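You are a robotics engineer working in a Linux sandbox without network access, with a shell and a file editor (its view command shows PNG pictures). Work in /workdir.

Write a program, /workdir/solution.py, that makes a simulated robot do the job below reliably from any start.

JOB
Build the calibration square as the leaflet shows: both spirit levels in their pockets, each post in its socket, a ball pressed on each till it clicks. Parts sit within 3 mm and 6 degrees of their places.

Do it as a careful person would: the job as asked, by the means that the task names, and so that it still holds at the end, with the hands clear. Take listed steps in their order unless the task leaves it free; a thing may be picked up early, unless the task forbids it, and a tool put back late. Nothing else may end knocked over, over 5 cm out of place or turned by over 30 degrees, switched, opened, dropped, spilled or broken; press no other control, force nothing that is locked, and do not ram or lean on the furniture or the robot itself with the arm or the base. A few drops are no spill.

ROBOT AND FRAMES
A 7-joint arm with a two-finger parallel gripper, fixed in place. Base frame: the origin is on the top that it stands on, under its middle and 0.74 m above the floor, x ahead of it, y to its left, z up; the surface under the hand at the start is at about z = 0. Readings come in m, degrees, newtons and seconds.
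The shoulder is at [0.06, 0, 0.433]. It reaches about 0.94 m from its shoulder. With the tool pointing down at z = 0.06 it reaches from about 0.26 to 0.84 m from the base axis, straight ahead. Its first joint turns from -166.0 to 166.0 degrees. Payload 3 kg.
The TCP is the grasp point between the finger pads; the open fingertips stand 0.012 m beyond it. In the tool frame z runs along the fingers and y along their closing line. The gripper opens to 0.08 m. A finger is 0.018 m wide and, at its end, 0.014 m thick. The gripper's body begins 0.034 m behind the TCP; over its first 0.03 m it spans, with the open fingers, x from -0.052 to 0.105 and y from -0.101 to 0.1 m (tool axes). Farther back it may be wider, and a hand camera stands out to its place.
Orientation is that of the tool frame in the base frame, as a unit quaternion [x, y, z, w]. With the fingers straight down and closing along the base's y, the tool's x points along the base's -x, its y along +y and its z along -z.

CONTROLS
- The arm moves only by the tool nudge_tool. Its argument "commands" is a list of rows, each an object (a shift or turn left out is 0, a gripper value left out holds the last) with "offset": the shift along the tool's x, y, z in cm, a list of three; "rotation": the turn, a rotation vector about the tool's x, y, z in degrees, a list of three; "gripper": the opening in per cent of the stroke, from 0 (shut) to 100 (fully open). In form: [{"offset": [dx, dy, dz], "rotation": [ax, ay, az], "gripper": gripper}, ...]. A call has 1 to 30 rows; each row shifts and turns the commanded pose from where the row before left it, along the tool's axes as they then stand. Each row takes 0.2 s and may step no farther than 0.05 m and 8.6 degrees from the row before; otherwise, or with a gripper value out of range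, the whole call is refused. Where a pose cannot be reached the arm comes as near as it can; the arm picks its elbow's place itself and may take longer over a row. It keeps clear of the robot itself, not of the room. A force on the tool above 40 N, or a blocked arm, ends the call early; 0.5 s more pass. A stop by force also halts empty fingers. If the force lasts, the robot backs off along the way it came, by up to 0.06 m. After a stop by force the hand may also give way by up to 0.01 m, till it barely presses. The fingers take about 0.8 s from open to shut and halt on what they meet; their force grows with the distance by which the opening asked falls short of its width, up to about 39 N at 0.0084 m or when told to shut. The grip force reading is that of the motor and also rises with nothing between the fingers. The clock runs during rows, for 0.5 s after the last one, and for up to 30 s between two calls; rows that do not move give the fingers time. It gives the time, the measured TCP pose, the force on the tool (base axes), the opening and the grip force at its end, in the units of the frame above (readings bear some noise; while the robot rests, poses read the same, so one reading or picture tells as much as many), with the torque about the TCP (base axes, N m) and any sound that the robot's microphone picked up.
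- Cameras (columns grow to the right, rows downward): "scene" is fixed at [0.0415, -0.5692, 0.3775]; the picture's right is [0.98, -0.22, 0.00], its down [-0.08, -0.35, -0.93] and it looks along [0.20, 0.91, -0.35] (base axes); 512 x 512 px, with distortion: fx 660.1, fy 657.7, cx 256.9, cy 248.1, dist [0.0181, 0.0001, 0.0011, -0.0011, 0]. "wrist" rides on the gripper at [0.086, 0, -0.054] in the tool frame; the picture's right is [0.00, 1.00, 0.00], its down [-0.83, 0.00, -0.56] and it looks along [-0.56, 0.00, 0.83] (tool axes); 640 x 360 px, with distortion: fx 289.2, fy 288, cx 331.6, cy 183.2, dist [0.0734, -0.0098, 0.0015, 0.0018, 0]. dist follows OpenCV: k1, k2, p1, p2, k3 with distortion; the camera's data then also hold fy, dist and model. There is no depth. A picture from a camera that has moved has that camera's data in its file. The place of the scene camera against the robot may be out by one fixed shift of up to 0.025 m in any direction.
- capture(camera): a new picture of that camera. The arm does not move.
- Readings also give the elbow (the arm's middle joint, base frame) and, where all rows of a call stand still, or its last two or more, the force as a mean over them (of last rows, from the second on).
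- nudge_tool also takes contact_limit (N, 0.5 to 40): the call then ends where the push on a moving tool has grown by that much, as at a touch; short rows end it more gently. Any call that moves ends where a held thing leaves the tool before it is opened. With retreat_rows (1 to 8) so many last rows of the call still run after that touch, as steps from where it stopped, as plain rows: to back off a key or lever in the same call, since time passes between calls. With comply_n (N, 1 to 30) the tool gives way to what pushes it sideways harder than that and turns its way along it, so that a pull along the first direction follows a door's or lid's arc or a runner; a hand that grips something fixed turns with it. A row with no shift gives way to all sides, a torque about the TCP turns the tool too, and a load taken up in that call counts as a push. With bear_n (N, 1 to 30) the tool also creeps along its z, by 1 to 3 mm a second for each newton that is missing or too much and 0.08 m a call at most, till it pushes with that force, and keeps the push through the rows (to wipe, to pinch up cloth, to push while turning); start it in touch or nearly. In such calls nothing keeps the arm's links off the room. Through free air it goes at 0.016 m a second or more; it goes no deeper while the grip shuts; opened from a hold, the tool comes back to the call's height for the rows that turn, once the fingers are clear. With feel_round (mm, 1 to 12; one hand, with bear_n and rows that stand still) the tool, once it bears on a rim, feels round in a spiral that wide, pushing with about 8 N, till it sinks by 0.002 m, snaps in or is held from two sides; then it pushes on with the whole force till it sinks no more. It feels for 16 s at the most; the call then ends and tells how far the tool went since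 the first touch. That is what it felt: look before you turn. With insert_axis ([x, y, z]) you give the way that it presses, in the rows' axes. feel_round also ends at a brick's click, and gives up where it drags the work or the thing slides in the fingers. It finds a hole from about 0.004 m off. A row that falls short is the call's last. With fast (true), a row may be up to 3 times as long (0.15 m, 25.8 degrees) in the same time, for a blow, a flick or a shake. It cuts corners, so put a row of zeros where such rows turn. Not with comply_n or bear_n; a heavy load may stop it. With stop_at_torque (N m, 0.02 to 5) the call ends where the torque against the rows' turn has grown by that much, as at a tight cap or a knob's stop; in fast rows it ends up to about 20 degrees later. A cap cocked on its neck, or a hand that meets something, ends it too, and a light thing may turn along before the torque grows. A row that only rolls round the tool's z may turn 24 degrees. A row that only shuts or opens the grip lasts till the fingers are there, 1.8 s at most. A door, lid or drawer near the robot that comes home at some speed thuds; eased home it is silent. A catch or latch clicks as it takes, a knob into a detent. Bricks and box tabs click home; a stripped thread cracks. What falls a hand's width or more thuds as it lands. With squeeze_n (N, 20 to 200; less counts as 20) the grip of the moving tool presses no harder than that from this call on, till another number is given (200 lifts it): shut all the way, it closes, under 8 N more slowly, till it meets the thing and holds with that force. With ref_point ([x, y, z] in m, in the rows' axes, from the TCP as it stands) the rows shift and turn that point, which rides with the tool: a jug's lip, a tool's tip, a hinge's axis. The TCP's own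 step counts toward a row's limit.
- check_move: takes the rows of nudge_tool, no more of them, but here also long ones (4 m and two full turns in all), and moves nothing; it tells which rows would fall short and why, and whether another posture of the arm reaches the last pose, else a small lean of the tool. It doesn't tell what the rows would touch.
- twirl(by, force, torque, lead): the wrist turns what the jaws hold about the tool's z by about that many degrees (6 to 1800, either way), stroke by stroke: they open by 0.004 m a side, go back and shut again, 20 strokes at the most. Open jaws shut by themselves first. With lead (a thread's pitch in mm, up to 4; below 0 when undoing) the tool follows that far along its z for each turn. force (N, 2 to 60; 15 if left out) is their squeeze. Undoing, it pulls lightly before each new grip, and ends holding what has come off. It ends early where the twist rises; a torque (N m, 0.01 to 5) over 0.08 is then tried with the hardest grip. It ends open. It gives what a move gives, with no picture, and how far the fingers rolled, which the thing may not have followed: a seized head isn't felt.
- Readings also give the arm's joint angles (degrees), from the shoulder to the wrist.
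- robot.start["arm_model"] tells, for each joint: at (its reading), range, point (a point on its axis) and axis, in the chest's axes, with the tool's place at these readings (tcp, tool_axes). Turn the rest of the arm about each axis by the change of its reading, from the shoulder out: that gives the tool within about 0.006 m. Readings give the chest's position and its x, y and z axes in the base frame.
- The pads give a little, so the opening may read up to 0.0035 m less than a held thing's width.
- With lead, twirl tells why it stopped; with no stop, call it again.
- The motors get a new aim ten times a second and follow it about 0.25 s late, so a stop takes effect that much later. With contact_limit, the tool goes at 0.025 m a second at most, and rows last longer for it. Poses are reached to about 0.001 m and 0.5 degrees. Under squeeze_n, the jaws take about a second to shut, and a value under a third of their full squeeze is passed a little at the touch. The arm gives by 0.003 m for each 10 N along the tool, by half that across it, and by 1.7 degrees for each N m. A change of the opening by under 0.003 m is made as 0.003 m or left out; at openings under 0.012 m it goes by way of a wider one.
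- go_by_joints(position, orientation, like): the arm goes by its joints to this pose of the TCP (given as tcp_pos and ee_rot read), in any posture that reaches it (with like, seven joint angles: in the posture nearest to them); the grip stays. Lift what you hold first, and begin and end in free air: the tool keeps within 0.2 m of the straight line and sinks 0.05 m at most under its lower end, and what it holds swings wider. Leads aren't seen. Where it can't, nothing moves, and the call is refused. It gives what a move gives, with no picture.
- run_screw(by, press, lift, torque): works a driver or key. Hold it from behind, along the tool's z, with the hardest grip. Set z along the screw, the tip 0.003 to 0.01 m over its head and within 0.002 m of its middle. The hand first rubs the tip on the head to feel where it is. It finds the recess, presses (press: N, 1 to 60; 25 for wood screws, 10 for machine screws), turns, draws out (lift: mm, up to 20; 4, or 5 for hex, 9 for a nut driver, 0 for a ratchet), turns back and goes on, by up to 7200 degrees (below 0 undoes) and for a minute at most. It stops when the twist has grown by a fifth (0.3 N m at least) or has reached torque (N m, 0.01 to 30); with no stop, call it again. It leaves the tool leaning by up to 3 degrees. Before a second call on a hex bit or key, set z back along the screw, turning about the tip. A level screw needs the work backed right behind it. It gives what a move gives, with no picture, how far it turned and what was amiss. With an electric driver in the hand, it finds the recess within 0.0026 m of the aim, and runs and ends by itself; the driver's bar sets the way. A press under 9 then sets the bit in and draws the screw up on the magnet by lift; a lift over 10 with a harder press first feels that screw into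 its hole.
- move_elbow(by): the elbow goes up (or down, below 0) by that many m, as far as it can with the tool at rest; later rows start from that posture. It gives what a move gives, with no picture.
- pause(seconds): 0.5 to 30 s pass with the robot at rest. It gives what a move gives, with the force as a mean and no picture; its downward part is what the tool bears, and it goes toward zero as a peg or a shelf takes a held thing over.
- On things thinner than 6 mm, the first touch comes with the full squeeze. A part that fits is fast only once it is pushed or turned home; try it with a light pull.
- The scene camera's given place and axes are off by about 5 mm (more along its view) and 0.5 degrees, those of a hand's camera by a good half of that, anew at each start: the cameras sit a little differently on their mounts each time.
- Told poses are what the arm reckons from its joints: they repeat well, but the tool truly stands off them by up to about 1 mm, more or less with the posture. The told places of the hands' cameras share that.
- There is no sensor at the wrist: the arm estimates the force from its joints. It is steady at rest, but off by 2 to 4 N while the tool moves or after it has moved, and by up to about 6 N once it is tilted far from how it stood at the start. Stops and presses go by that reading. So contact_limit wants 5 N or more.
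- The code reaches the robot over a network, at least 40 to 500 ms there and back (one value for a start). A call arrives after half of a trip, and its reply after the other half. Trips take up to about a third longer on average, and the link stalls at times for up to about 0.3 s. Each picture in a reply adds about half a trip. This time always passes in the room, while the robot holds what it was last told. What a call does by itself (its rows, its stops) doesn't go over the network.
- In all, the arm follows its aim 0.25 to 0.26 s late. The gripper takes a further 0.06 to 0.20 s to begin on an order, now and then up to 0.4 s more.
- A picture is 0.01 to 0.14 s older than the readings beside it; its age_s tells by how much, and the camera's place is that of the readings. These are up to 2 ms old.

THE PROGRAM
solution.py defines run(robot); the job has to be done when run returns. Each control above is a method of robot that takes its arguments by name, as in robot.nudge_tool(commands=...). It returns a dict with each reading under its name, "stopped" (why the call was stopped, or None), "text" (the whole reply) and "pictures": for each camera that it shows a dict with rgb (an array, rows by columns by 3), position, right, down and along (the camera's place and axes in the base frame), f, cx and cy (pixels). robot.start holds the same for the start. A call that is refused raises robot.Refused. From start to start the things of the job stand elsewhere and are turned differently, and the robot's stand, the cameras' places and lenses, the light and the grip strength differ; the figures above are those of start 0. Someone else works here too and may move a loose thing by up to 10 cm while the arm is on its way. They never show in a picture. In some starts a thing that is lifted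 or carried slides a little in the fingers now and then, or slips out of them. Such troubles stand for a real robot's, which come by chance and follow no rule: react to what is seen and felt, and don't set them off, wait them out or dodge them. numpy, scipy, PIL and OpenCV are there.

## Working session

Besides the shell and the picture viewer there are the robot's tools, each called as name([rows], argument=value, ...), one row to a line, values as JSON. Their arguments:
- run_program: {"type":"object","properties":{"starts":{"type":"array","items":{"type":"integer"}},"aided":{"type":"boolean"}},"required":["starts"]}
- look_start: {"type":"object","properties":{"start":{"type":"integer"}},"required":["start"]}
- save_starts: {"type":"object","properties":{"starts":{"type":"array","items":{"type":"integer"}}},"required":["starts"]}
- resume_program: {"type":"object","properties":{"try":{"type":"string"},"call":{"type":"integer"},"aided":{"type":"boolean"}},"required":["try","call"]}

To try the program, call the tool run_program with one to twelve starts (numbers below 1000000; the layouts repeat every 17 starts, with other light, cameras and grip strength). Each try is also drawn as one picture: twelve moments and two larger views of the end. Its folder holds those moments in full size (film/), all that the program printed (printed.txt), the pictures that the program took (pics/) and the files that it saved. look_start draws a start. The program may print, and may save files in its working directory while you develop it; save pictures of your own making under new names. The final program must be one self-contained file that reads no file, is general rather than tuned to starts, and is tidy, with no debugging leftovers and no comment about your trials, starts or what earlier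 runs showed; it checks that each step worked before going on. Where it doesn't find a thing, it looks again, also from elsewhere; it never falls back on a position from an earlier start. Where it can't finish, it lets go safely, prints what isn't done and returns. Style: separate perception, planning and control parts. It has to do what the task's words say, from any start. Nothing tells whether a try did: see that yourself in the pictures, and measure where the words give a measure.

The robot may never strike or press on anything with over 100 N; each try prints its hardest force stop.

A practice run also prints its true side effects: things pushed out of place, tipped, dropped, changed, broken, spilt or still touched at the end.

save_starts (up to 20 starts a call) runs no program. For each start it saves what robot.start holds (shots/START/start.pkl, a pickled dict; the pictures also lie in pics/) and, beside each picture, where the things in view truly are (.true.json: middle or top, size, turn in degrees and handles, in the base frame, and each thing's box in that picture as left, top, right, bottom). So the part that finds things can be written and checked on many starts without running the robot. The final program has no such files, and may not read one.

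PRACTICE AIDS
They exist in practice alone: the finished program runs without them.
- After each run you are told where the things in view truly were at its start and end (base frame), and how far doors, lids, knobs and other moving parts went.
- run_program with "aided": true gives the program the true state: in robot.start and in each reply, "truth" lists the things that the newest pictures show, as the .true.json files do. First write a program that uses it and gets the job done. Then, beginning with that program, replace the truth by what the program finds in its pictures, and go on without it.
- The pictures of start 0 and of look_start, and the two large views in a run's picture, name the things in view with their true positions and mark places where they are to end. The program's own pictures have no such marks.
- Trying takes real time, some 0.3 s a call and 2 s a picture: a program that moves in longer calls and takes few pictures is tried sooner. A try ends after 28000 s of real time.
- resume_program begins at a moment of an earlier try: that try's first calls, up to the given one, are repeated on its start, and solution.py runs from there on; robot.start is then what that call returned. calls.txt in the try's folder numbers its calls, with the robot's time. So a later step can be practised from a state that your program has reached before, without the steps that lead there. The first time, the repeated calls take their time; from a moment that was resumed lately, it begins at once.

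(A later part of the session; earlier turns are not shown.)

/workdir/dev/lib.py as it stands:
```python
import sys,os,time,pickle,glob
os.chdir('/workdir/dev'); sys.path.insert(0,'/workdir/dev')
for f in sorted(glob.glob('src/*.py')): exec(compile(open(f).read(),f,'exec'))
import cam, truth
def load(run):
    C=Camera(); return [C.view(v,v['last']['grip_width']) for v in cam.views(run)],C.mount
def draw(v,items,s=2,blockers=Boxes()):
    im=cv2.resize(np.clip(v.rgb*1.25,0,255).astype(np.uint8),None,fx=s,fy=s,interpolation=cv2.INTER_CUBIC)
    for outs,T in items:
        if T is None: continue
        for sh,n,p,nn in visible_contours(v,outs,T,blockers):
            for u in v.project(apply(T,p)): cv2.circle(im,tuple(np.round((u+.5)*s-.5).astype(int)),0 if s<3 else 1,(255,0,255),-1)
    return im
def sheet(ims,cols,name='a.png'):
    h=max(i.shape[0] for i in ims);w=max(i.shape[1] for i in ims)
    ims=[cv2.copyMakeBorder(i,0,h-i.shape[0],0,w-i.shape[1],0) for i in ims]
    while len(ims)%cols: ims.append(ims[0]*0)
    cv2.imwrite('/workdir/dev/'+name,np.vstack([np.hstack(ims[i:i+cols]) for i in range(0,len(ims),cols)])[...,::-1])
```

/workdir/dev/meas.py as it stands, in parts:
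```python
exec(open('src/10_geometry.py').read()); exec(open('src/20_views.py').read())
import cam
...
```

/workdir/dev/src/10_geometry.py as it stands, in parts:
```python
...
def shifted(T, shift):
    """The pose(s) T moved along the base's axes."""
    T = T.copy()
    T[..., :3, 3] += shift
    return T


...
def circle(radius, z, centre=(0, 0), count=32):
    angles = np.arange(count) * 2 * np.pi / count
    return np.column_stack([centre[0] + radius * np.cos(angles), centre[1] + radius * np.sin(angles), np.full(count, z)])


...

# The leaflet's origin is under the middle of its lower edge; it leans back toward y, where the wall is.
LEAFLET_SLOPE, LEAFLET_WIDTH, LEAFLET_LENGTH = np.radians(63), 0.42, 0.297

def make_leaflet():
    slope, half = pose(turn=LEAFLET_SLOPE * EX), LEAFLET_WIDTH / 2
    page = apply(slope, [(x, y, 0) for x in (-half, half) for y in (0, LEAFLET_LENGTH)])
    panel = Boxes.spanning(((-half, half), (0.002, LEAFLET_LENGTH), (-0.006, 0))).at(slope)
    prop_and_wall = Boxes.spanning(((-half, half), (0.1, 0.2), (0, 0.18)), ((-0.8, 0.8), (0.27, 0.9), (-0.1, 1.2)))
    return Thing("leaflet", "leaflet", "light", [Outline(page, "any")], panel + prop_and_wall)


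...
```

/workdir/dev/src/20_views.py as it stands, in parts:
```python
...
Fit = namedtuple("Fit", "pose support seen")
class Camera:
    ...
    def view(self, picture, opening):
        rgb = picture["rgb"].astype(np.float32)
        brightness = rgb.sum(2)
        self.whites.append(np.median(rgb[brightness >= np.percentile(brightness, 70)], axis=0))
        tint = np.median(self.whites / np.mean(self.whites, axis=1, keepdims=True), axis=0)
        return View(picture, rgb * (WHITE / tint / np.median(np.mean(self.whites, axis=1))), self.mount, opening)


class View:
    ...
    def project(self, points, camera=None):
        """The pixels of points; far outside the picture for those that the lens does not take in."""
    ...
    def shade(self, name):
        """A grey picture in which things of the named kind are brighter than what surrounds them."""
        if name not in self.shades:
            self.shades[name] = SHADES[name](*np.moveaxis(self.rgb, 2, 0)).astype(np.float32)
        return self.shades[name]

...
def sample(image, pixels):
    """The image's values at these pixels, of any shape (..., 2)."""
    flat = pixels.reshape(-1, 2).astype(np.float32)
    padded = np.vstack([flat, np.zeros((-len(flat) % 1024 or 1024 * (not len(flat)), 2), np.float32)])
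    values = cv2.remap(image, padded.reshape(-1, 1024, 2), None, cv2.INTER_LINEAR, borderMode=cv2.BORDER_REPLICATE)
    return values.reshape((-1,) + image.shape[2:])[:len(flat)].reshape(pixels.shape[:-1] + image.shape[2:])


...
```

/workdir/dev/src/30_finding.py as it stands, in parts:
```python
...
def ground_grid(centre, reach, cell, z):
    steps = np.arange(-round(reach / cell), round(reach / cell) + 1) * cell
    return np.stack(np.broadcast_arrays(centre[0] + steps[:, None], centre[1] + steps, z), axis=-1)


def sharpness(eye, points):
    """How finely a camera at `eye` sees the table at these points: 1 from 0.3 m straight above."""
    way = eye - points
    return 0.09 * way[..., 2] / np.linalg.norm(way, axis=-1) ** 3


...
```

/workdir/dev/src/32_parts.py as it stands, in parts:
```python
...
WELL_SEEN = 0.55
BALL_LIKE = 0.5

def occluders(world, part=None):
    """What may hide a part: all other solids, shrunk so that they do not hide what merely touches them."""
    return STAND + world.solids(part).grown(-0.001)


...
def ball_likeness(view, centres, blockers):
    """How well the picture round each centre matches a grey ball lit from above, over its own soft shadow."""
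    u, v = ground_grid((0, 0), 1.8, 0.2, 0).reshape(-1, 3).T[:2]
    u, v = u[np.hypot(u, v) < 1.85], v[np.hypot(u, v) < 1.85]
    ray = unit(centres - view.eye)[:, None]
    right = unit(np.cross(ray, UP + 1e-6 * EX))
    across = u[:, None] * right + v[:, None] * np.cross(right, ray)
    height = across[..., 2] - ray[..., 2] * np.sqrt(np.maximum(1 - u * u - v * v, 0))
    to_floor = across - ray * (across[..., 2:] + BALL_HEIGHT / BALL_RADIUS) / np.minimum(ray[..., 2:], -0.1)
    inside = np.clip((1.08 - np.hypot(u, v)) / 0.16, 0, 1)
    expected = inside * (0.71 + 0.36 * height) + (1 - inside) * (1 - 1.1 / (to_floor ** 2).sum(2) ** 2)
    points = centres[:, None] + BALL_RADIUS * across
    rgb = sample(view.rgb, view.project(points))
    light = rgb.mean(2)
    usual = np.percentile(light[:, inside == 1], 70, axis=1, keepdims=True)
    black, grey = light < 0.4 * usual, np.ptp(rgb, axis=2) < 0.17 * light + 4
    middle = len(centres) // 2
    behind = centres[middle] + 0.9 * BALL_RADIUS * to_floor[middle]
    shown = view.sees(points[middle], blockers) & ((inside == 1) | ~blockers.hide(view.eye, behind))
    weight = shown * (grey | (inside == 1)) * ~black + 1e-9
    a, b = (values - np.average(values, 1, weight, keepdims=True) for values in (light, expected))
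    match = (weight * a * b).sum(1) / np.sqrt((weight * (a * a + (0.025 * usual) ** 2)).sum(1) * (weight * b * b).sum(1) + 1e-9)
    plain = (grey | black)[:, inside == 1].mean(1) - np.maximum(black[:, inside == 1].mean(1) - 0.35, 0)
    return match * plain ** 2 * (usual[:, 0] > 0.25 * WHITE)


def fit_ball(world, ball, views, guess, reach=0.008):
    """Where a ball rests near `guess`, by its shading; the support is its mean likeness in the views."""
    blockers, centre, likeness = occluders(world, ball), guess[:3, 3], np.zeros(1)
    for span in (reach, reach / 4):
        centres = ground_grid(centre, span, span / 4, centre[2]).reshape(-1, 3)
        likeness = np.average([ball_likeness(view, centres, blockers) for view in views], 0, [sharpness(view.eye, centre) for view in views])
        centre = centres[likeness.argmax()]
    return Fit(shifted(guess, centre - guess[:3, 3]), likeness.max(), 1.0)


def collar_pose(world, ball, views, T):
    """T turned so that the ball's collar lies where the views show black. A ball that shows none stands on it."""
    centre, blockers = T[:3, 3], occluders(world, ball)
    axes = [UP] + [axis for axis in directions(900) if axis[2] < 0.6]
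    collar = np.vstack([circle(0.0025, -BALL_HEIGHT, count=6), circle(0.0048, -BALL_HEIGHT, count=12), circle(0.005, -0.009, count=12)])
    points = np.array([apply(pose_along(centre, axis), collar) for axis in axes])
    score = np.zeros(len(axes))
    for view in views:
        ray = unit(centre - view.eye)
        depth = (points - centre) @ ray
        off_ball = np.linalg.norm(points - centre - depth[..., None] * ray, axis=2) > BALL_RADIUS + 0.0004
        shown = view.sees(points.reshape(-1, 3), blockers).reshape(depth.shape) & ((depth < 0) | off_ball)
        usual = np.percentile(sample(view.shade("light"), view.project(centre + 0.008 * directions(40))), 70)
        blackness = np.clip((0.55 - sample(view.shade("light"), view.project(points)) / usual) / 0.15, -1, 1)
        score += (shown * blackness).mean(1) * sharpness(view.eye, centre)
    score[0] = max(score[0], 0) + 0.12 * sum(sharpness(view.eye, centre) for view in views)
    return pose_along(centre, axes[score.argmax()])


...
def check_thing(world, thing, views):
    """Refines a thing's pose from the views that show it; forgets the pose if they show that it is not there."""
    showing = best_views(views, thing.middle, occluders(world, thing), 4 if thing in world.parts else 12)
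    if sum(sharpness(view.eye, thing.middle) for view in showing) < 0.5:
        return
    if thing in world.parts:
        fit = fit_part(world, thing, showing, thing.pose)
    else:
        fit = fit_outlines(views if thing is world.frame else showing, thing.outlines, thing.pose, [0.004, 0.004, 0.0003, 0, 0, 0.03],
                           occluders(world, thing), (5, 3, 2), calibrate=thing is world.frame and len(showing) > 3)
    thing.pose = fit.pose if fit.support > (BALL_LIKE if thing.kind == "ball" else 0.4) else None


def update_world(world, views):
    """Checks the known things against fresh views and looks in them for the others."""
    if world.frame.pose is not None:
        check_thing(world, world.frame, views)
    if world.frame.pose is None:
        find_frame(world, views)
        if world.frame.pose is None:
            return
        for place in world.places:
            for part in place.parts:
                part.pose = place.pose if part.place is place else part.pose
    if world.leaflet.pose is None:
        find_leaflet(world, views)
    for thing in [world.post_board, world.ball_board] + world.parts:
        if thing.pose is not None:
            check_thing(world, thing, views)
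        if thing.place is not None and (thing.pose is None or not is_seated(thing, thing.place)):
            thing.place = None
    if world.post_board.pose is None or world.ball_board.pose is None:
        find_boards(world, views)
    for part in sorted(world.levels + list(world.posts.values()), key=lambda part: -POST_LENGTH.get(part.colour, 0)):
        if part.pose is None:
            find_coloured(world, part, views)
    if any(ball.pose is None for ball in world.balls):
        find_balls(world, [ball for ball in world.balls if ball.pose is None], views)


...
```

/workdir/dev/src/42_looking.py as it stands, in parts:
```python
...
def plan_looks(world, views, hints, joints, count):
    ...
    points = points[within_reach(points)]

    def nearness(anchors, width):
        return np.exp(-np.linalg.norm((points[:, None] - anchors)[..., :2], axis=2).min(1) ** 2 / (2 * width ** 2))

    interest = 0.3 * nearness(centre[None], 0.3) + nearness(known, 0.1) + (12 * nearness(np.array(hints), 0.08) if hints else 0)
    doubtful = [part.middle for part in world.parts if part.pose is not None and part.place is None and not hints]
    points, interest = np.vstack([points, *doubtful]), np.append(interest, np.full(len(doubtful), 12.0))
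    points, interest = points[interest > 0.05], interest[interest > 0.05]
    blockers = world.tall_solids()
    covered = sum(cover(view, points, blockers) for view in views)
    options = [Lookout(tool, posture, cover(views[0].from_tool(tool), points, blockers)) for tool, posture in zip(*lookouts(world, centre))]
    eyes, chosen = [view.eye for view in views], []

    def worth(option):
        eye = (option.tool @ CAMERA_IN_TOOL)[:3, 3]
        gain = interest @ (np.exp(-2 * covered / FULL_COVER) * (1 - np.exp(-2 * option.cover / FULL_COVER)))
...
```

View /workdir/dev/a.png

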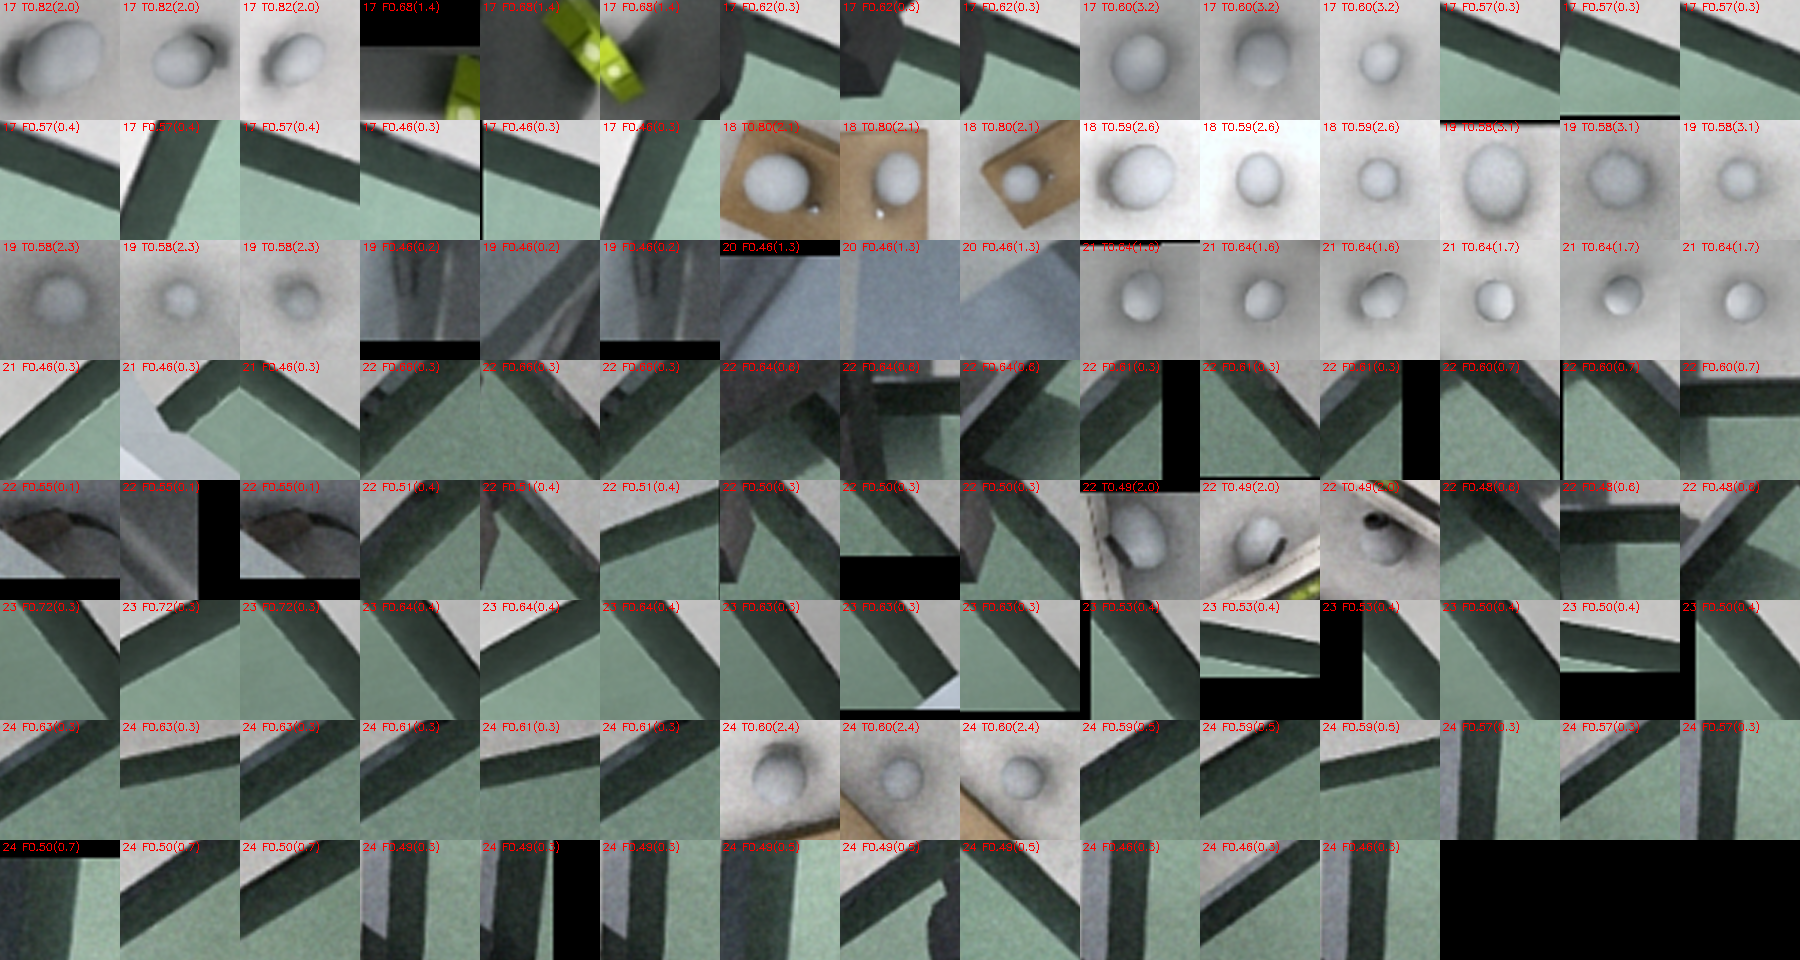

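```bash
cd /workdir/dev; python - <<'E'
g=open('src/10_geometry.py').read()
g=g.replace("LEAFLET_SLOPE, LEAFLET_WIDTH, LEAFLET_LENGTH = np.radians(63), 0.42, 0.297","LEAFLET_SLOPE, LEAFLET_WIDTH, LEAFLET_START, LEAFLET_END = np.radians(60), 0.42, 0.0075, 0.3045")
g=g.replace("# The leaflet's origin is under the middle of its lower edge; it leans back toward y, where the wall is.","# The leaflet's origin is where the middle of its page would meet the table; it leans back toward y and the wall.")
g=g.replace("for y in (0, LEAFLET_LENGTH)])","for y in (LEAFLET_START, LEAFLET_END)])").replace("(0.002, LEAFLET_LENGTH)","(0.004, LEAFLET_END)").replace("(0.1, 0.2), (0, 0.18)), ((-0.8, 0.8), (0.27, 0.9)","(0.11, 0.2), (0, 0.18)), ((-0.8, 0.8), (0.27, 0.9)")
open('src/10_geometry.py','w').write(g)
p=open('src/32_parts.py').read()
p=p.replace("    black, grey = light < 0.4 * usual, np.ptp(rgb, axis=2) < 0.17 * light + 4\n","    black, grey = light < 0.4 * usual, (np.ptp(rgb, axis=2) < 0.17 * light + 4) & (rgb[..., 1] < 1.05 * light + 2)\n")
a=p.index("def fit_ball"); b=p.index("def collar_pose")
p=p[:a]+'''def fit_ball(world, ball, views, guess):
    """Where a ball rests near `guess`, by its shading. The support is how much more it is like a ball there than beside."""
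    blockers, centre = occluders(world, ball), guess[:3, 3]

    def likeness(centres):
        return np.average([ball_likeness(view, centres, blockers) for view in views], 0, [sharpness(view.eye, centre) for view in views])

    for span in (0.008, 0.002):
        centres = ground_grid(centre, span, span / 4, centre[2]).reshape(-1, 3)
        centre = centres[likeness(centres).argmax()]
    around = likeness(np.insert(circle(0.011, centre[2], centre[:2], 16), 8, centre, axis=0))
    return Fit(shifted(guess, centre - guess[:3, 3]), around[8] - max(0.0, np.delete(around, 8).max()) / 2, 1.0)


'''+p[b:]
p=p.replace("if axis[2] < 0.6]","if axis[2] < 0.45]").replace("np.clip((0.55 - sample(view.shade(\"light\"), view.project(points)) / usual) / 0.15, -1, 1)","np.clip((0.5 - sample(view.shade(\"light\"), view.project(points)) / usual) / 0.15, -1, 1)")
p=p.replace("fit.support > (BALL_LIKE if thing.kind == \"ball\" else 0.4)","fit.support > {\"ball\": BALL_LIKE, \"level\": 0.65, \"post\": 0.65}.get(thing.kind, 0.4)")
p=p.replace("BALL_LIKE = 0.5","BALL_LIKE = 0.4")
open('src/32_parts.py','w').write(p)
l=open('src/42_looking.py').read()
l=l.replace('''    points, interest = points[interest > 0.05]''','''    if world.leaflet.pose is None:
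        points, interest = np.vstack([points, circle(0.38, 0.13, centre[:2])]), np.append(interest, np.full(32, 10.0))
    points, interest = points[interest > 0.05]''')
open('src/42_looking.py','w').write(l)
E
sed -i 's/-.0925/-.1/' t2.py; python t2.py | grep -v slope; export OMP_NUM_THREADS=1; python t1.py '009_*' '007_*' | grep -v 'worst [0-9.]* $'
```

```text
     T0.63(2.1) T0.62(2.0) T0.59(3.2) T0.56(2.7) F0.46(1.4)
     T0.78(2.1) T0.61(2.3) T0.55(1.9) T0.51(2.6)
     T0.65(1.7) T0.64(2.3) T0.58(2.3) T0.57(3.1)
     T0.72(1.8) T0.59(1.7) T0.55(2.1) T0.52(1.8)
     T0.68(1.7) T0.68(1.1) T0.64(1.6) T0.63(1.7)
     T0.66(2.1) T0.65(2.0) T0.61(2.4)
     T0.71(2.2) T0.64(1.3) T0.63(1.7) T0.55(1.3)
     T0.65(1.9) T0.64(1.5) T0.57(2.1) T0.56(2.4)
     T0.81(1.7) T0.60(1.4) T0.50(1.4) T0.47(1.3)
17  8 6s worst 2.3 spirit level MISSING
18  8 6s worst 2.0 ball off 2 lean 65 yaw 0 at [0.766 0.31  0.022]
18 11 3s worst 1.9 ball off 1 lean 64 yaw 0 at [0.766 0.309 0.022]
18 14 3s worst 1.5 ball off 1 lean 70 yaw 0 at [0.766 0.308 0.022]
18 17 3s worst 1.3 ball off 1 lean 64 yaw 0 at [0.766 0.309 0.022]
21  8 5s worst 2.5 spirit level MISSING
22  8 4s worst 1.6 spirit level off 18 lean 77 yaw 78 at [ 0.244 -0.226  0.022]; ball off 2 lean 124 yaw 0 at [ 0.363 -0.375  0.01 ]
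22 11 3s worst 1.3 ball off 2 lean 121 yaw 0 at [ 0.364 -0.375  0.01 ]
22 14 3s worst 1.3 ball off 2 lean 108 yaw 0 at [ 0.363 -0.375  0.01 ]
22 17 3s worst 1.3 ball off 2 lean 121 yaw 0 at [ 0.363 -0.375  0.01 ]
23  8 3s worst 3.4 ball off 4 lean 0 yaw 0 at [ 0.203 -0.146  0.01 ]; ball off 4 lean 0 yaw 0 at [0.291 0.053 0.01 ]; ball off 17 lean 0 yaw 0 at [ 0.391 -0.11   0.01 ]
25  8 3s worst 3.3 ball off 1 lean 64 yaw 0 at [ 0.708 -0.094  0.022]
25 11 3s worst 2.9 ball off 1 lean 64 yaw 0 at [ 0.708 -0.094  0.022]
1  8 5s worst 1.6 spirit level off 6 lean 28 yaw -5 at [0.377 0.28  0.014]; ball off 2 lean 63 yaw 0 at [0.767 0.309 0.022]; ball MISSING
1 11 5s worst 2.0 spirit level off 6 lean 28 yaw -4 at [0.376 0.28  0.014]; ball off 2 lean 63 yaw 0 at [0.767 0.309 0.022]; ball MISSING
1 14 5s worst 1.9 spirit level off 6 lean 28 yaw -4 at [0.376 0.28  0.014]; ball off 2 lean 63 yaw 0 at [0.767 0.309 0.022]; ball MISSING
1 17 5s worst 1.9 spirit level off 5 lean 28 yaw -4 at [0.376 0.28  0.013]; ball off 2 lean 63 yaw 0 at [0.767 0.309 0.022]; ball MISSING
5  8 2s worst 1.5 ball off 2 lean 119 yaw 0 at [ 0.363 -0.375  0.01 ]
5 11 6s worst 1.5 ball MISSING
5 14 5s worst 1.5 ball MISSING
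5 17 6s worst 1.5 ball MISSING
8  8 2s worst 3.4 ball off 1 lean 67 yaw 0 at [ 0.706 -0.094  0.022]
9  8 4s worst 3.3 leaflet MISSING; spirit level MISSING; yellow post MISSING; blue post off 4 lean 0 yaw 0 at [0.694 0.43  0.062]; ball off 4 lean 0 yaw 0 at [ 0.259 -0.085  0.01 ]; ball off 4 lean 0 yaw 0 at [ 0.28  -0.036  0.01 ]; ball off 4 lean 0 yaw 0 at [0.398 0.027 0.01 ]
9 11 2s worst 3.3 leaflet MISSING; spirit level MISSING; yellow post MISSING; blue post off 4 lean 0 yaw 0 at [0.694 0.43  0.062]; ball off 4 lean 0 yaw 0 at [ 0.259 -0.085  0.01 ]; ball off 4 lean 0 yaw 0 at [ 0.28  -0.036  0.01 ]; ball off 4 lean 0 yaw 0 at [0.398 0.027 0.01 ]
9 14 2s worst 3.2 leaflet MISSING; spirit level MISSING; yellow post MISSING; blue post off 4 lean 0 yaw 0 at [0.694 0.43  0.062]; ball off 4 lean 0 yaw 0 at [ 0.259 -0.085  0.01 ]; ball off 4 lean 0 yaw 0 at [ 0.28  -0.036  0.01 ]; ball off 4 lean 0 yaw 0 at [0.398 0.027 0.01 ]
9 17 2s worst 3.2 leaflet MISSING; spirit level MISSING; yellow post MISSING; blue post off 4 lean 0 yaw 0 at [0.694 0.43  0.062]; ball off 4 lean 0 yaw 0 at [ 0.259 -0.085  0.01 ]; ball off 4 lean 0 yaw 0 at [ 0.28  -0.036  0.01 ]
```

```bash
cd /workdir; ls; ls dev dev/src; wc -l dev/src/*.py; cat dev/src/10_geometry.py
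```

```text
dev
pics
runs
shots
solution.py
start0
dev:
a.png
b.png
ba0.py
build.py
cam.py
fk0.py
hand0.py
kin0.py
lib.py
logwrap.py
meas.py
meas2.py
mont.py
ms0.png
ms1.png
ms2.png
mw0.png
mw1.png
mw2.png
plotlay.py
src
t1.py
t2.py
t3.py
tile.py
truth.py
x_survey.py
xlib.py

dev/src:
10_geometry.py
20_views.py
30_finding.py
32_parts.py
40_planning.py
42_looking.py
50_control.py
  354 dev/src/10_geometry.py
  223 dev/src/20_views.py
  126 dev/src/30_finding.py
  307 dev/src/32_parts.py
  140 dev/src/40_planning.py
   74 dev/src/42_looking.py
   93 dev/src/50_control.py
 1317 total
"""Builds the calibration square: two spirit levels, four posts, four marker balls.

The file has five parts: geometry (the robot and the parts as they are made), perception,
planning, control, and the job that ties them together. Lengths are in metres, poses are
4 x 4 matrices in the base frame, and angles are in radians unless a name says otherwise.
"""
from collections import namedtuple
from copy import copy
from dataclasses import dataclass
from itertools import combinations, product

import cv2
import numpy as np
from scipy.spatial.transform import Rotation

# =============================================================================================
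# Geometry
# =============================================================================================

EX, EY, UP = np.eye(3)


def unit(v):
    return v / np.maximum(np.linalg.norm(v, axis=-1, keepdims=True), 1e-12)


def pose(position=(0, 0, 0), turn=(0, 0, 0)):
    """The pose with this origin and rotation vector."""
    T = np.eye(4)
    T[:3, :3] = Rotation.from_rotvec(np.asarray(turn, float)).as_matrix()
    T[:3, 3] = position
    return T


def flat_pose(x, y, z, yaw):
    return pose((x, y, z), yaw * UP)


def shifted(T, shift):
    """The pose(s) T moved along the base's axes."""
    T = T.copy()
    T[..., :3, 3] += shift
    return T


def displaced(T, change):
    """T shifted by change[:3] and turned about its own origin by change[3:], in outer axes."""
    moved = pose(T[:3, 3] + change[:3], change[3:6])
    moved[:3, :3] = moved[:3, :3] @ T[:3, :3]
    return moved


def apply(T, points):
    return np.asarray(points) @ T[:3, :3].T + T[:3, 3]


def inverse(T):
    return np.linalg.inv(T)


def yaw_of(T):
    return np.arctan2(T[1, 0], T[0, 0])


def lean_of(T):
    """The angle between the z axis of T and the vertical."""
    return np.arccos(np.clip(T[..., 2, 2], -1, 1))


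def turn_between(A, B):
    """The rotation vector from pose A to pose B, in the axes of A."""
    return Rotation.from_matrix(A[:3, :3].T @ B[:3, :3]).as_rotvec()


def gap_between(A, B):
    return float(np.linalg.norm(A[:3, 3] - B[:3, 3]))


def pose_along(position, axis):
    """A pose whose z axis is `axis` and whose y axis is level."""
    axis = unit(np.asarray(axis, float))
    return pose(position, np.arctan2(axis[1], axis[0]) * UP) @ pose(turn=np.arccos(np.clip(axis[2], -1, 1)) * EY)


def tool_pose(position, yaw, tilt=0.0):
    """Fingers down, the camera on the side `yaw`; a positive tilt raises the camera over the TCP."""
    return pose(position, yaw * UP) @ pose(turn=np.pi * EX) @ pose(turn=tilt * EY)


class Boxes:
    """A set of oriented boxes: poses (..., n, 4, 4) and half sizes (n, 3)."""

    def __init__(self, poses=(), halves=()):
        self.poses = np.asarray(poses, float) if len(poses) else np.zeros((0, 4, 4))
        self.halves = np.asarray(halves, float).reshape(-1, 3)

    @classmethod
    def spanning(cls, *spans):
        """Boxes from their ((x0, x1), (y0, y1), (z0, z1)) extents."""
        spans = np.sort(np.asarray(spans, float), axis=2)
        return cls([pose(span.mean(1)) for span in spans], np.diff(spans, axis=2) / 2)

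    def __add__(self, other):
        return Boxes(np.concatenate([self.poses, other.poses], axis=-3), np.vstack([self.halves, other.halves]))

    def at(self, T):
        """These boxes, carried by the pose or the stack of poses T."""
        return Boxes(T[..., None, :, :] @ self.poses, self.halves)

    def grown(self, margin):
        return Boxes(self.poses, self.halves + margin)

    def corners(self):
        signs = np.array(list(product((-1, 1), repeat=3)))
        return np.array([apply(T, signs * half) for T, half in zip(self.poses, self.halves)])

    def distance(self, points):
        """From each point to the nearest box."""
        nearest = np.full(len(points), np.inf)
        for T, half in zip(self.poses, self.halves):
            outside = np.abs((points - T[:3, 3]) @ T[:3, :3]) - half
            nearest = np.minimum(nearest, np.linalg.norm(np.maximum(outside, 0), axis=1))
        return nearest

    def hide(self, eye, points):
        """Whether a box stands between the eye and each point."""
        hidden = np.zeros(len(points), bool)
        for T, half in zip(self.poses, self.halves):
            start = (eye - T[:3, 3]) @ T[:3, :3]
            way = (points - eye) @ T[:3, :3] + 1e-12
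            low, high = (-half - start) / way, (half - start) / way
            enter, leave = np.minimum(low, high).max(1), np.maximum(low, high).min(1)
            hidden |= (enter < leave) & (enter < 1) & (leave > 0)
        return hidden


# ----- The robot -----

SHOULDER = np.array([0.06, 0.0, 0.433])
JOINT_RANGE = np.radians([[-164, 164], [-99, 99], [-164, 164], [6, 174], [-164, 164], [-33, 179], [-209, 119]])
JOINT_SIGN = np.array([1, 1, 1, -1, 1, -1, 1])
JOINT_ZERO = np.radians([0, 0, 0, 0, 0, 180, 45])
LINKS = [(0, 0, 0), (0, 0, -90), (0, 0.316, 90), (0.0825, 0, 90), (-0.0825, 0.384, -90), (0, 0, 90), (0.088, 0, 90)]
WRIST_TO_TCP = 0.207
STROKE = 0.08
FINGERTIP = 0.012
CAMERA_IN_TOOL = pose((0.086, 0, -0.054), np.radians(-34.2) * EY) @ pose(turn=np.pi / 2 * UP)

STAND = Boxes.spanning(((-0.2, 0.151), (-0.122, 0.217), (0.068, 0.101)),
                       ((-0.08, 0.08), (-0.08, 0.08), (0, 0.07)),
                       ((-0.02, 0.135), (-0.15, 0.085), (0.1, 0.25)),
                       ((-0.01, 0.13), (-0.07, 0.07), (0.25, 0.5)),
                       ((-0.2, -0.11), (0.12, 0.21), (0.1, 1.2)))
FOREARM = {3: Boxes.spanning(((-0.138, 0.055), (-0.055, 0.124), (-0.055, 0.111))),
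           4: Boxes.spanning(((-0.055, 0.055), (-0.055, 0.13), (-0.265, 0.052))),
           5: Boxes.spanning(((-0.048, 0.132), (-0.051, 0.082), (-0.044, 0.056)))}
PALM = Boxes.spanning(((-0.0205, 0.0205), (-0.102, 0.102), (-0.046, -0.034)),
                      ((-0.025, 0.025), (-0.103, 0.103), (-0.066, -0.046)),
                      ((-0.031, 0.031), (-0.103, 0.103), (-0.11, -0.066)),
                      ((-0.052, -0.02), (-0.016, 0.016), (-0.082, -0.038)),
                      ((-0.044, 0.044), (-0.095, 0.095), (-0.15, -0.1)),
                      ((-0.046, 0.046), (-0.046, 0.046), (-0.26, -0.15))) \
    + Boxes([pose((0.088, 0, -0.064), np.radians(-34.2) * EY), pose((0.055, 0, -0.08), np.radians(-22) * EY)],
            [(0.015, 0.016, 0.012), (0.028, 0.006, 0.005)])


def finger_boxes(opening):
    spans = []
    for side in (-1, 1):
        pad = side * opening / 2
        spans += [((-0.009, 0.009), (pad, pad + side * 0.0145), (-0.011, FINGERTIP)),
                  ((-0.01, 0.01), (pad + side * 0.005, pad + side * 0.02), (-0.021, -0.011)),
                  ((-0.0105, 0.0105), (pad + side * 0.01, pad + side * 0.0265), (-0.036, -0.021))]
    return Boxes.spanning(*spans)


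def link_frames(joints):
    """The poses of the seven links and of the tool, (..., 8, 4, 4), at these joint readings."""
    theta = np.asarray(joints) * JOINT_SIGN + JOINT_ZERO
    T, frames = pose(SHOULDER), []
    for k, (a, d, alpha) in enumerate(LINKS):
        spin = np.tile(np.eye(4), theta.shape[:-1] + (1, 1))
        spin[..., 0, 0] = spin[..., 1, 1] = np.cos(theta[..., k])
        spin[..., 1, 0] = np.sin(theta[..., k])
        spin[..., 0, 1] = -spin[..., 1, 0]
        spin[..., 2, 3] = d
        T = T @ (pose((a, 0, 0), np.radians(alpha) * EX) @ spin)
        frames.append(T)
    return np.stack(frames + [T @ pose((0, 0, WRIST_TO_TCP), np.radians(135) * UP)], axis=-3)


# ----- The things on the table -----

def circle(radius, z, centre=(0, 0), count=32):
    angles = np.arange(count) * 2 * np.pi / count
    return np.column_stack([centre[0] + radius * np.cos(angles), centre[1] + radius * np.sin(angles), np.full(count, z)])


def rod(radius, low, high):
    return np.vstack([circle(radius, low), circle(radius, high)])


def directions(count):
    """Unit vectors spread evenly over all directions."""
    k = np.arange(count) + 0.5
    z, angle = 1 - 2 * k / count, k * np.pi * (3 - 5 ** 0.5)
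    return np.column_stack([np.sqrt(1 - z * z) * np.cos(angle), np.sqrt(1 - z * z) * np.sin(angle), z])


def rounded_box(half, radius):
    return (np.array(list(product((-1, 1), repeat=3)))[:, None] * (np.array(half) - radius) + radius * directions(60)).reshape(-1, 3)


def cylinder_boxes(radius, low, high):
    return Boxes.spanning(((-radius, radius), (-radius, radius), (low, high)))


Outline = namedtuple("Outline", "points shade")


@dataclass(eq=False)
class Thing:
    """Something on the table: convex outlines, front ones first, to find it by, and boxes to keep clear of."""
    name: str
    kind: str
    colour: str
    outlines: list
    body: Boxes
    pose: np.ndarray = None
    place: object = None

    @property
    def middle(self):
        return apply(self.pose, self.body.poses[0, :3, 3])


# The frame's origin is on the table under the corner socket; x runs along the long arm.
BAR_TOP, RIM_TOP, SOCKET_TOP = 0.018, 0.025, 0.032
SOCKETS = {"red": (0, 0), "yellow": (0.095, 0), "blue": (0, 0.135), "green": (0.22, 0)}
POCKETS = (flat_pose(0.1577, 0, BAR_TOP, 0), flat_pose(0, 0.0677, BAR_TOP, np.pi / 2))
FRAME_BARS = Boxes.spanning(((-0.018, 0.238), (-0.018, 0.018), (0, BAR_TOP)), ((-0.018, 0.018), (-0.018, 0.153), (0, BAR_TOP)))
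POCKET_RIM = Boxes.spanning(((-0.0235, 0.0235), (-0.011, 0.011), (0, RIM_TOP - BAR_TOP)))


def make_frame():
    outlines = [Outline(circle(radius, SOCKET_TOP, centre), shade)
                for centre in SOCKETS.values() for radius, shade in ((0.0042, "dark"), (0.011, "light"))]
    outlines += [Outline(POCKET_RIM.at(pocket).corners()[0, 1::2], "light") for pocket in POCKETS]
    sockets = [cylinder_boxes(0.011, BAR_TOP, SOCKET_TOP).at(pose((x, y, 0))) for x, y in SOCKETS.values()]
    return Thing("frame", "frame", "dark", outlines, sum(sockets + [POCKET_RIM.at(pocket) for pocket in POCKETS], FRAME_BARS))


# A board's origin is on the table under its middle; it has four holes or pins in a row.
POST_BOARD_TOP, BALL_BOARD_TOP = 0.02, 0.012
BOARD_STATIONS = (-0.075, -0.025, 0.025, 0.075)


def make_board(name, half_width, top, pin_height):
    plank = Boxes.spanning(((-0.105, 0.105), (-half_width, half_width), (0, top)))
    pins = [cylinder_boxes(0.0022, top, top + pin_height).at(pose((x, 0, 0))) for x in BOARD_STATIONS if pin_height]
    return Thing(name, "board", "wood", [Outline(plank.corners()[0], "wood")], sum(pins, plank))


# The leaflet's origin is where the middle of its page would meet the table; it leans back toward y and the wall.
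LEAFLET_SLOPE, LEAFLET_WIDTH, LEAFLET_START, LEAFLET_END = np.radians(60), 0.42, 0.0075, 0.3045


def make_leaflet():
    slope, half = pose(turn=LEAFLET_SLOPE * EX), LEAFLET_WIDTH / 2
    page = apply(slope, [(x, y, 0) for x in (-half, half) for y in (LEAFLET_START, LEAFLET_END)])
    panel = Boxes.spanning(((-half, half), (0.004, LEAFLET_END), (-0.006, 0))).at(slope)
    prop_and_wall = Boxes.spanning(((-half, half), (0.11, 0.2), (0, 0.18)), ((-0.8, 0.8), (0.27, 0.9), (-0.1, 1.2)))
    return Thing("leaflet", "leaflet", "light", [Outline(page, "any")], panel + prop_and_wall)


# A post's origin is on its lower shoulder, a level's and a ball's in the middle; z is up when they are seated.
POST_LENGTH = {"red": 0.03, "yellow": 0.07, "blue": 0.09, "green": 0.05}
POST_RADIUS, SPIGOT, PIN = 0.006, 0.013, 0.007
LEVEL_HALF = np.array([0.02, 0.0075, 0.0075])
BALL_RADIUS, BALL_HEIGHT, COLLAR_RADIUS = 0.0095, 0.0105, 0.0055


def make_post(colour):
    rods = ((POST_RADIUS, 0, POST_LENGTH[colour]), (0.0038, -SPIGOT, 0), (0.0022, POST_LENGTH[colour], POST_LENGTH[colour] + PIN))
    outlines = [Outline(rod(*size), shade) for size, shade in zip(rods, (colour, "any", "any"))]
    return Thing(f"{colour} post", "post", colour, outlines, sum((cylinder_boxes(*size) for size in rods), Boxes()))


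def make_level():
    return Thing("spirit level", "level", "lime", [Outline(rounded_box(LEVEL_HALF, 0.001), "lime")], Boxes([pose()], [LEVEL_HALF]))


def make_ball():
    outlines = [Outline(BALL_RADIUS * directions(900), "any"), Outline(rod(COLLAR_RADIUS, -BALL_HEIGHT, -0.0077), "dark")]
    return Thing("ball", "ball", "grey", outlines, cylinder_boxes(0.009, -0.0095, 0.0095))


@dataclass(eq=False)
class Place:
    """Where one of some parts is to sit: at `offset` on its holder, or on the table if it has none."""
    name: str
    parts: list
    holder: Thing
    offset: np.ndarray

    @property
    def pose(self):
        if self.holder is None:
            return self.offset
        seat = self.holder.pose @ self.offset
        return flat_pose(*seat[:3, 3], yaw_of(seat))

    @property
    def filled(self):
        return any(part.place is self for part in self.parts)


class World:
    """What is known of the things on the table. A thing's pose is None while its place is not known."""

    def __init__(self):
        self.frame, self.leaflet = make_frame(), make_leaflet()
        self.post_board = make_board("post board", 0.025, POST_BOARD_TOP, 0)
        self.ball_board = make_board("ball board", 0.02, BALL_BOARD_TOP, 0.006)
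        self.levels = [make_level() for _ in POCKETS]
        self.posts = {colour: make_post(colour) for colour in SOCKETS}
        self.balls = [make_ball() for _ in SOCKETS]
        self.parts = self.levels + list(self.posts.values()) + self.balls
        self.things = [self.frame, self.leaflet, self.post_board, self.ball_board] + self.parts
        self.places = self._leaflet_steps()

    def _leaflet_steps(self):
        """The places to fill, in the leaflet's order. The balls go on the short posts first, for room."""
        places = [Place(f"the level in the {arm} arm", self.levels, self.frame, pocket @ pose((LEVEL_HALF[2] + 0.0005) * UP))
                  for arm, pocket in zip(("long", "short"), POCKETS)]
        places += [Place(f"the {colour} post", [self.posts[colour]], self.frame, pose((*socket, SOCKET_TOP)))
                   for colour, socket in SOCKETS.items()]
        return places + [Place(f"the ball on the {colour} post", self.balls, self.posts[colour], pose((length + BALL_HEIGHT) * UP))
                         for colour, length in sorted(POST_LENGTH.items(), key=lambda item: item[1])]

    def solids(self, *left_out):
        """The boxes of all things whose places are known."""
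        return sum((thing.body.at(thing.pose) for thing in self.things if thing.pose is not None and thing not in left_out), Boxes())

    def tall_solids(self):
        return STAND + self.solids(self.frame, self.post_board, self.ball_board, *self.parts)

    def floor_under(self, points):
        """The height of the table or of the board under each point."""
        floor, ground = np.zeros(len(points)), points * (1, 1, 0)
        for board, top in ((self.ball_board, BALL_BOARD_TOP), (self.post_board, POST_BOARD_TOP)):
            if board.pose is not None:
                floor[board.body.at(board.pose).distance(ground + 0.005 * UP) == 0] = top
        return floor
```

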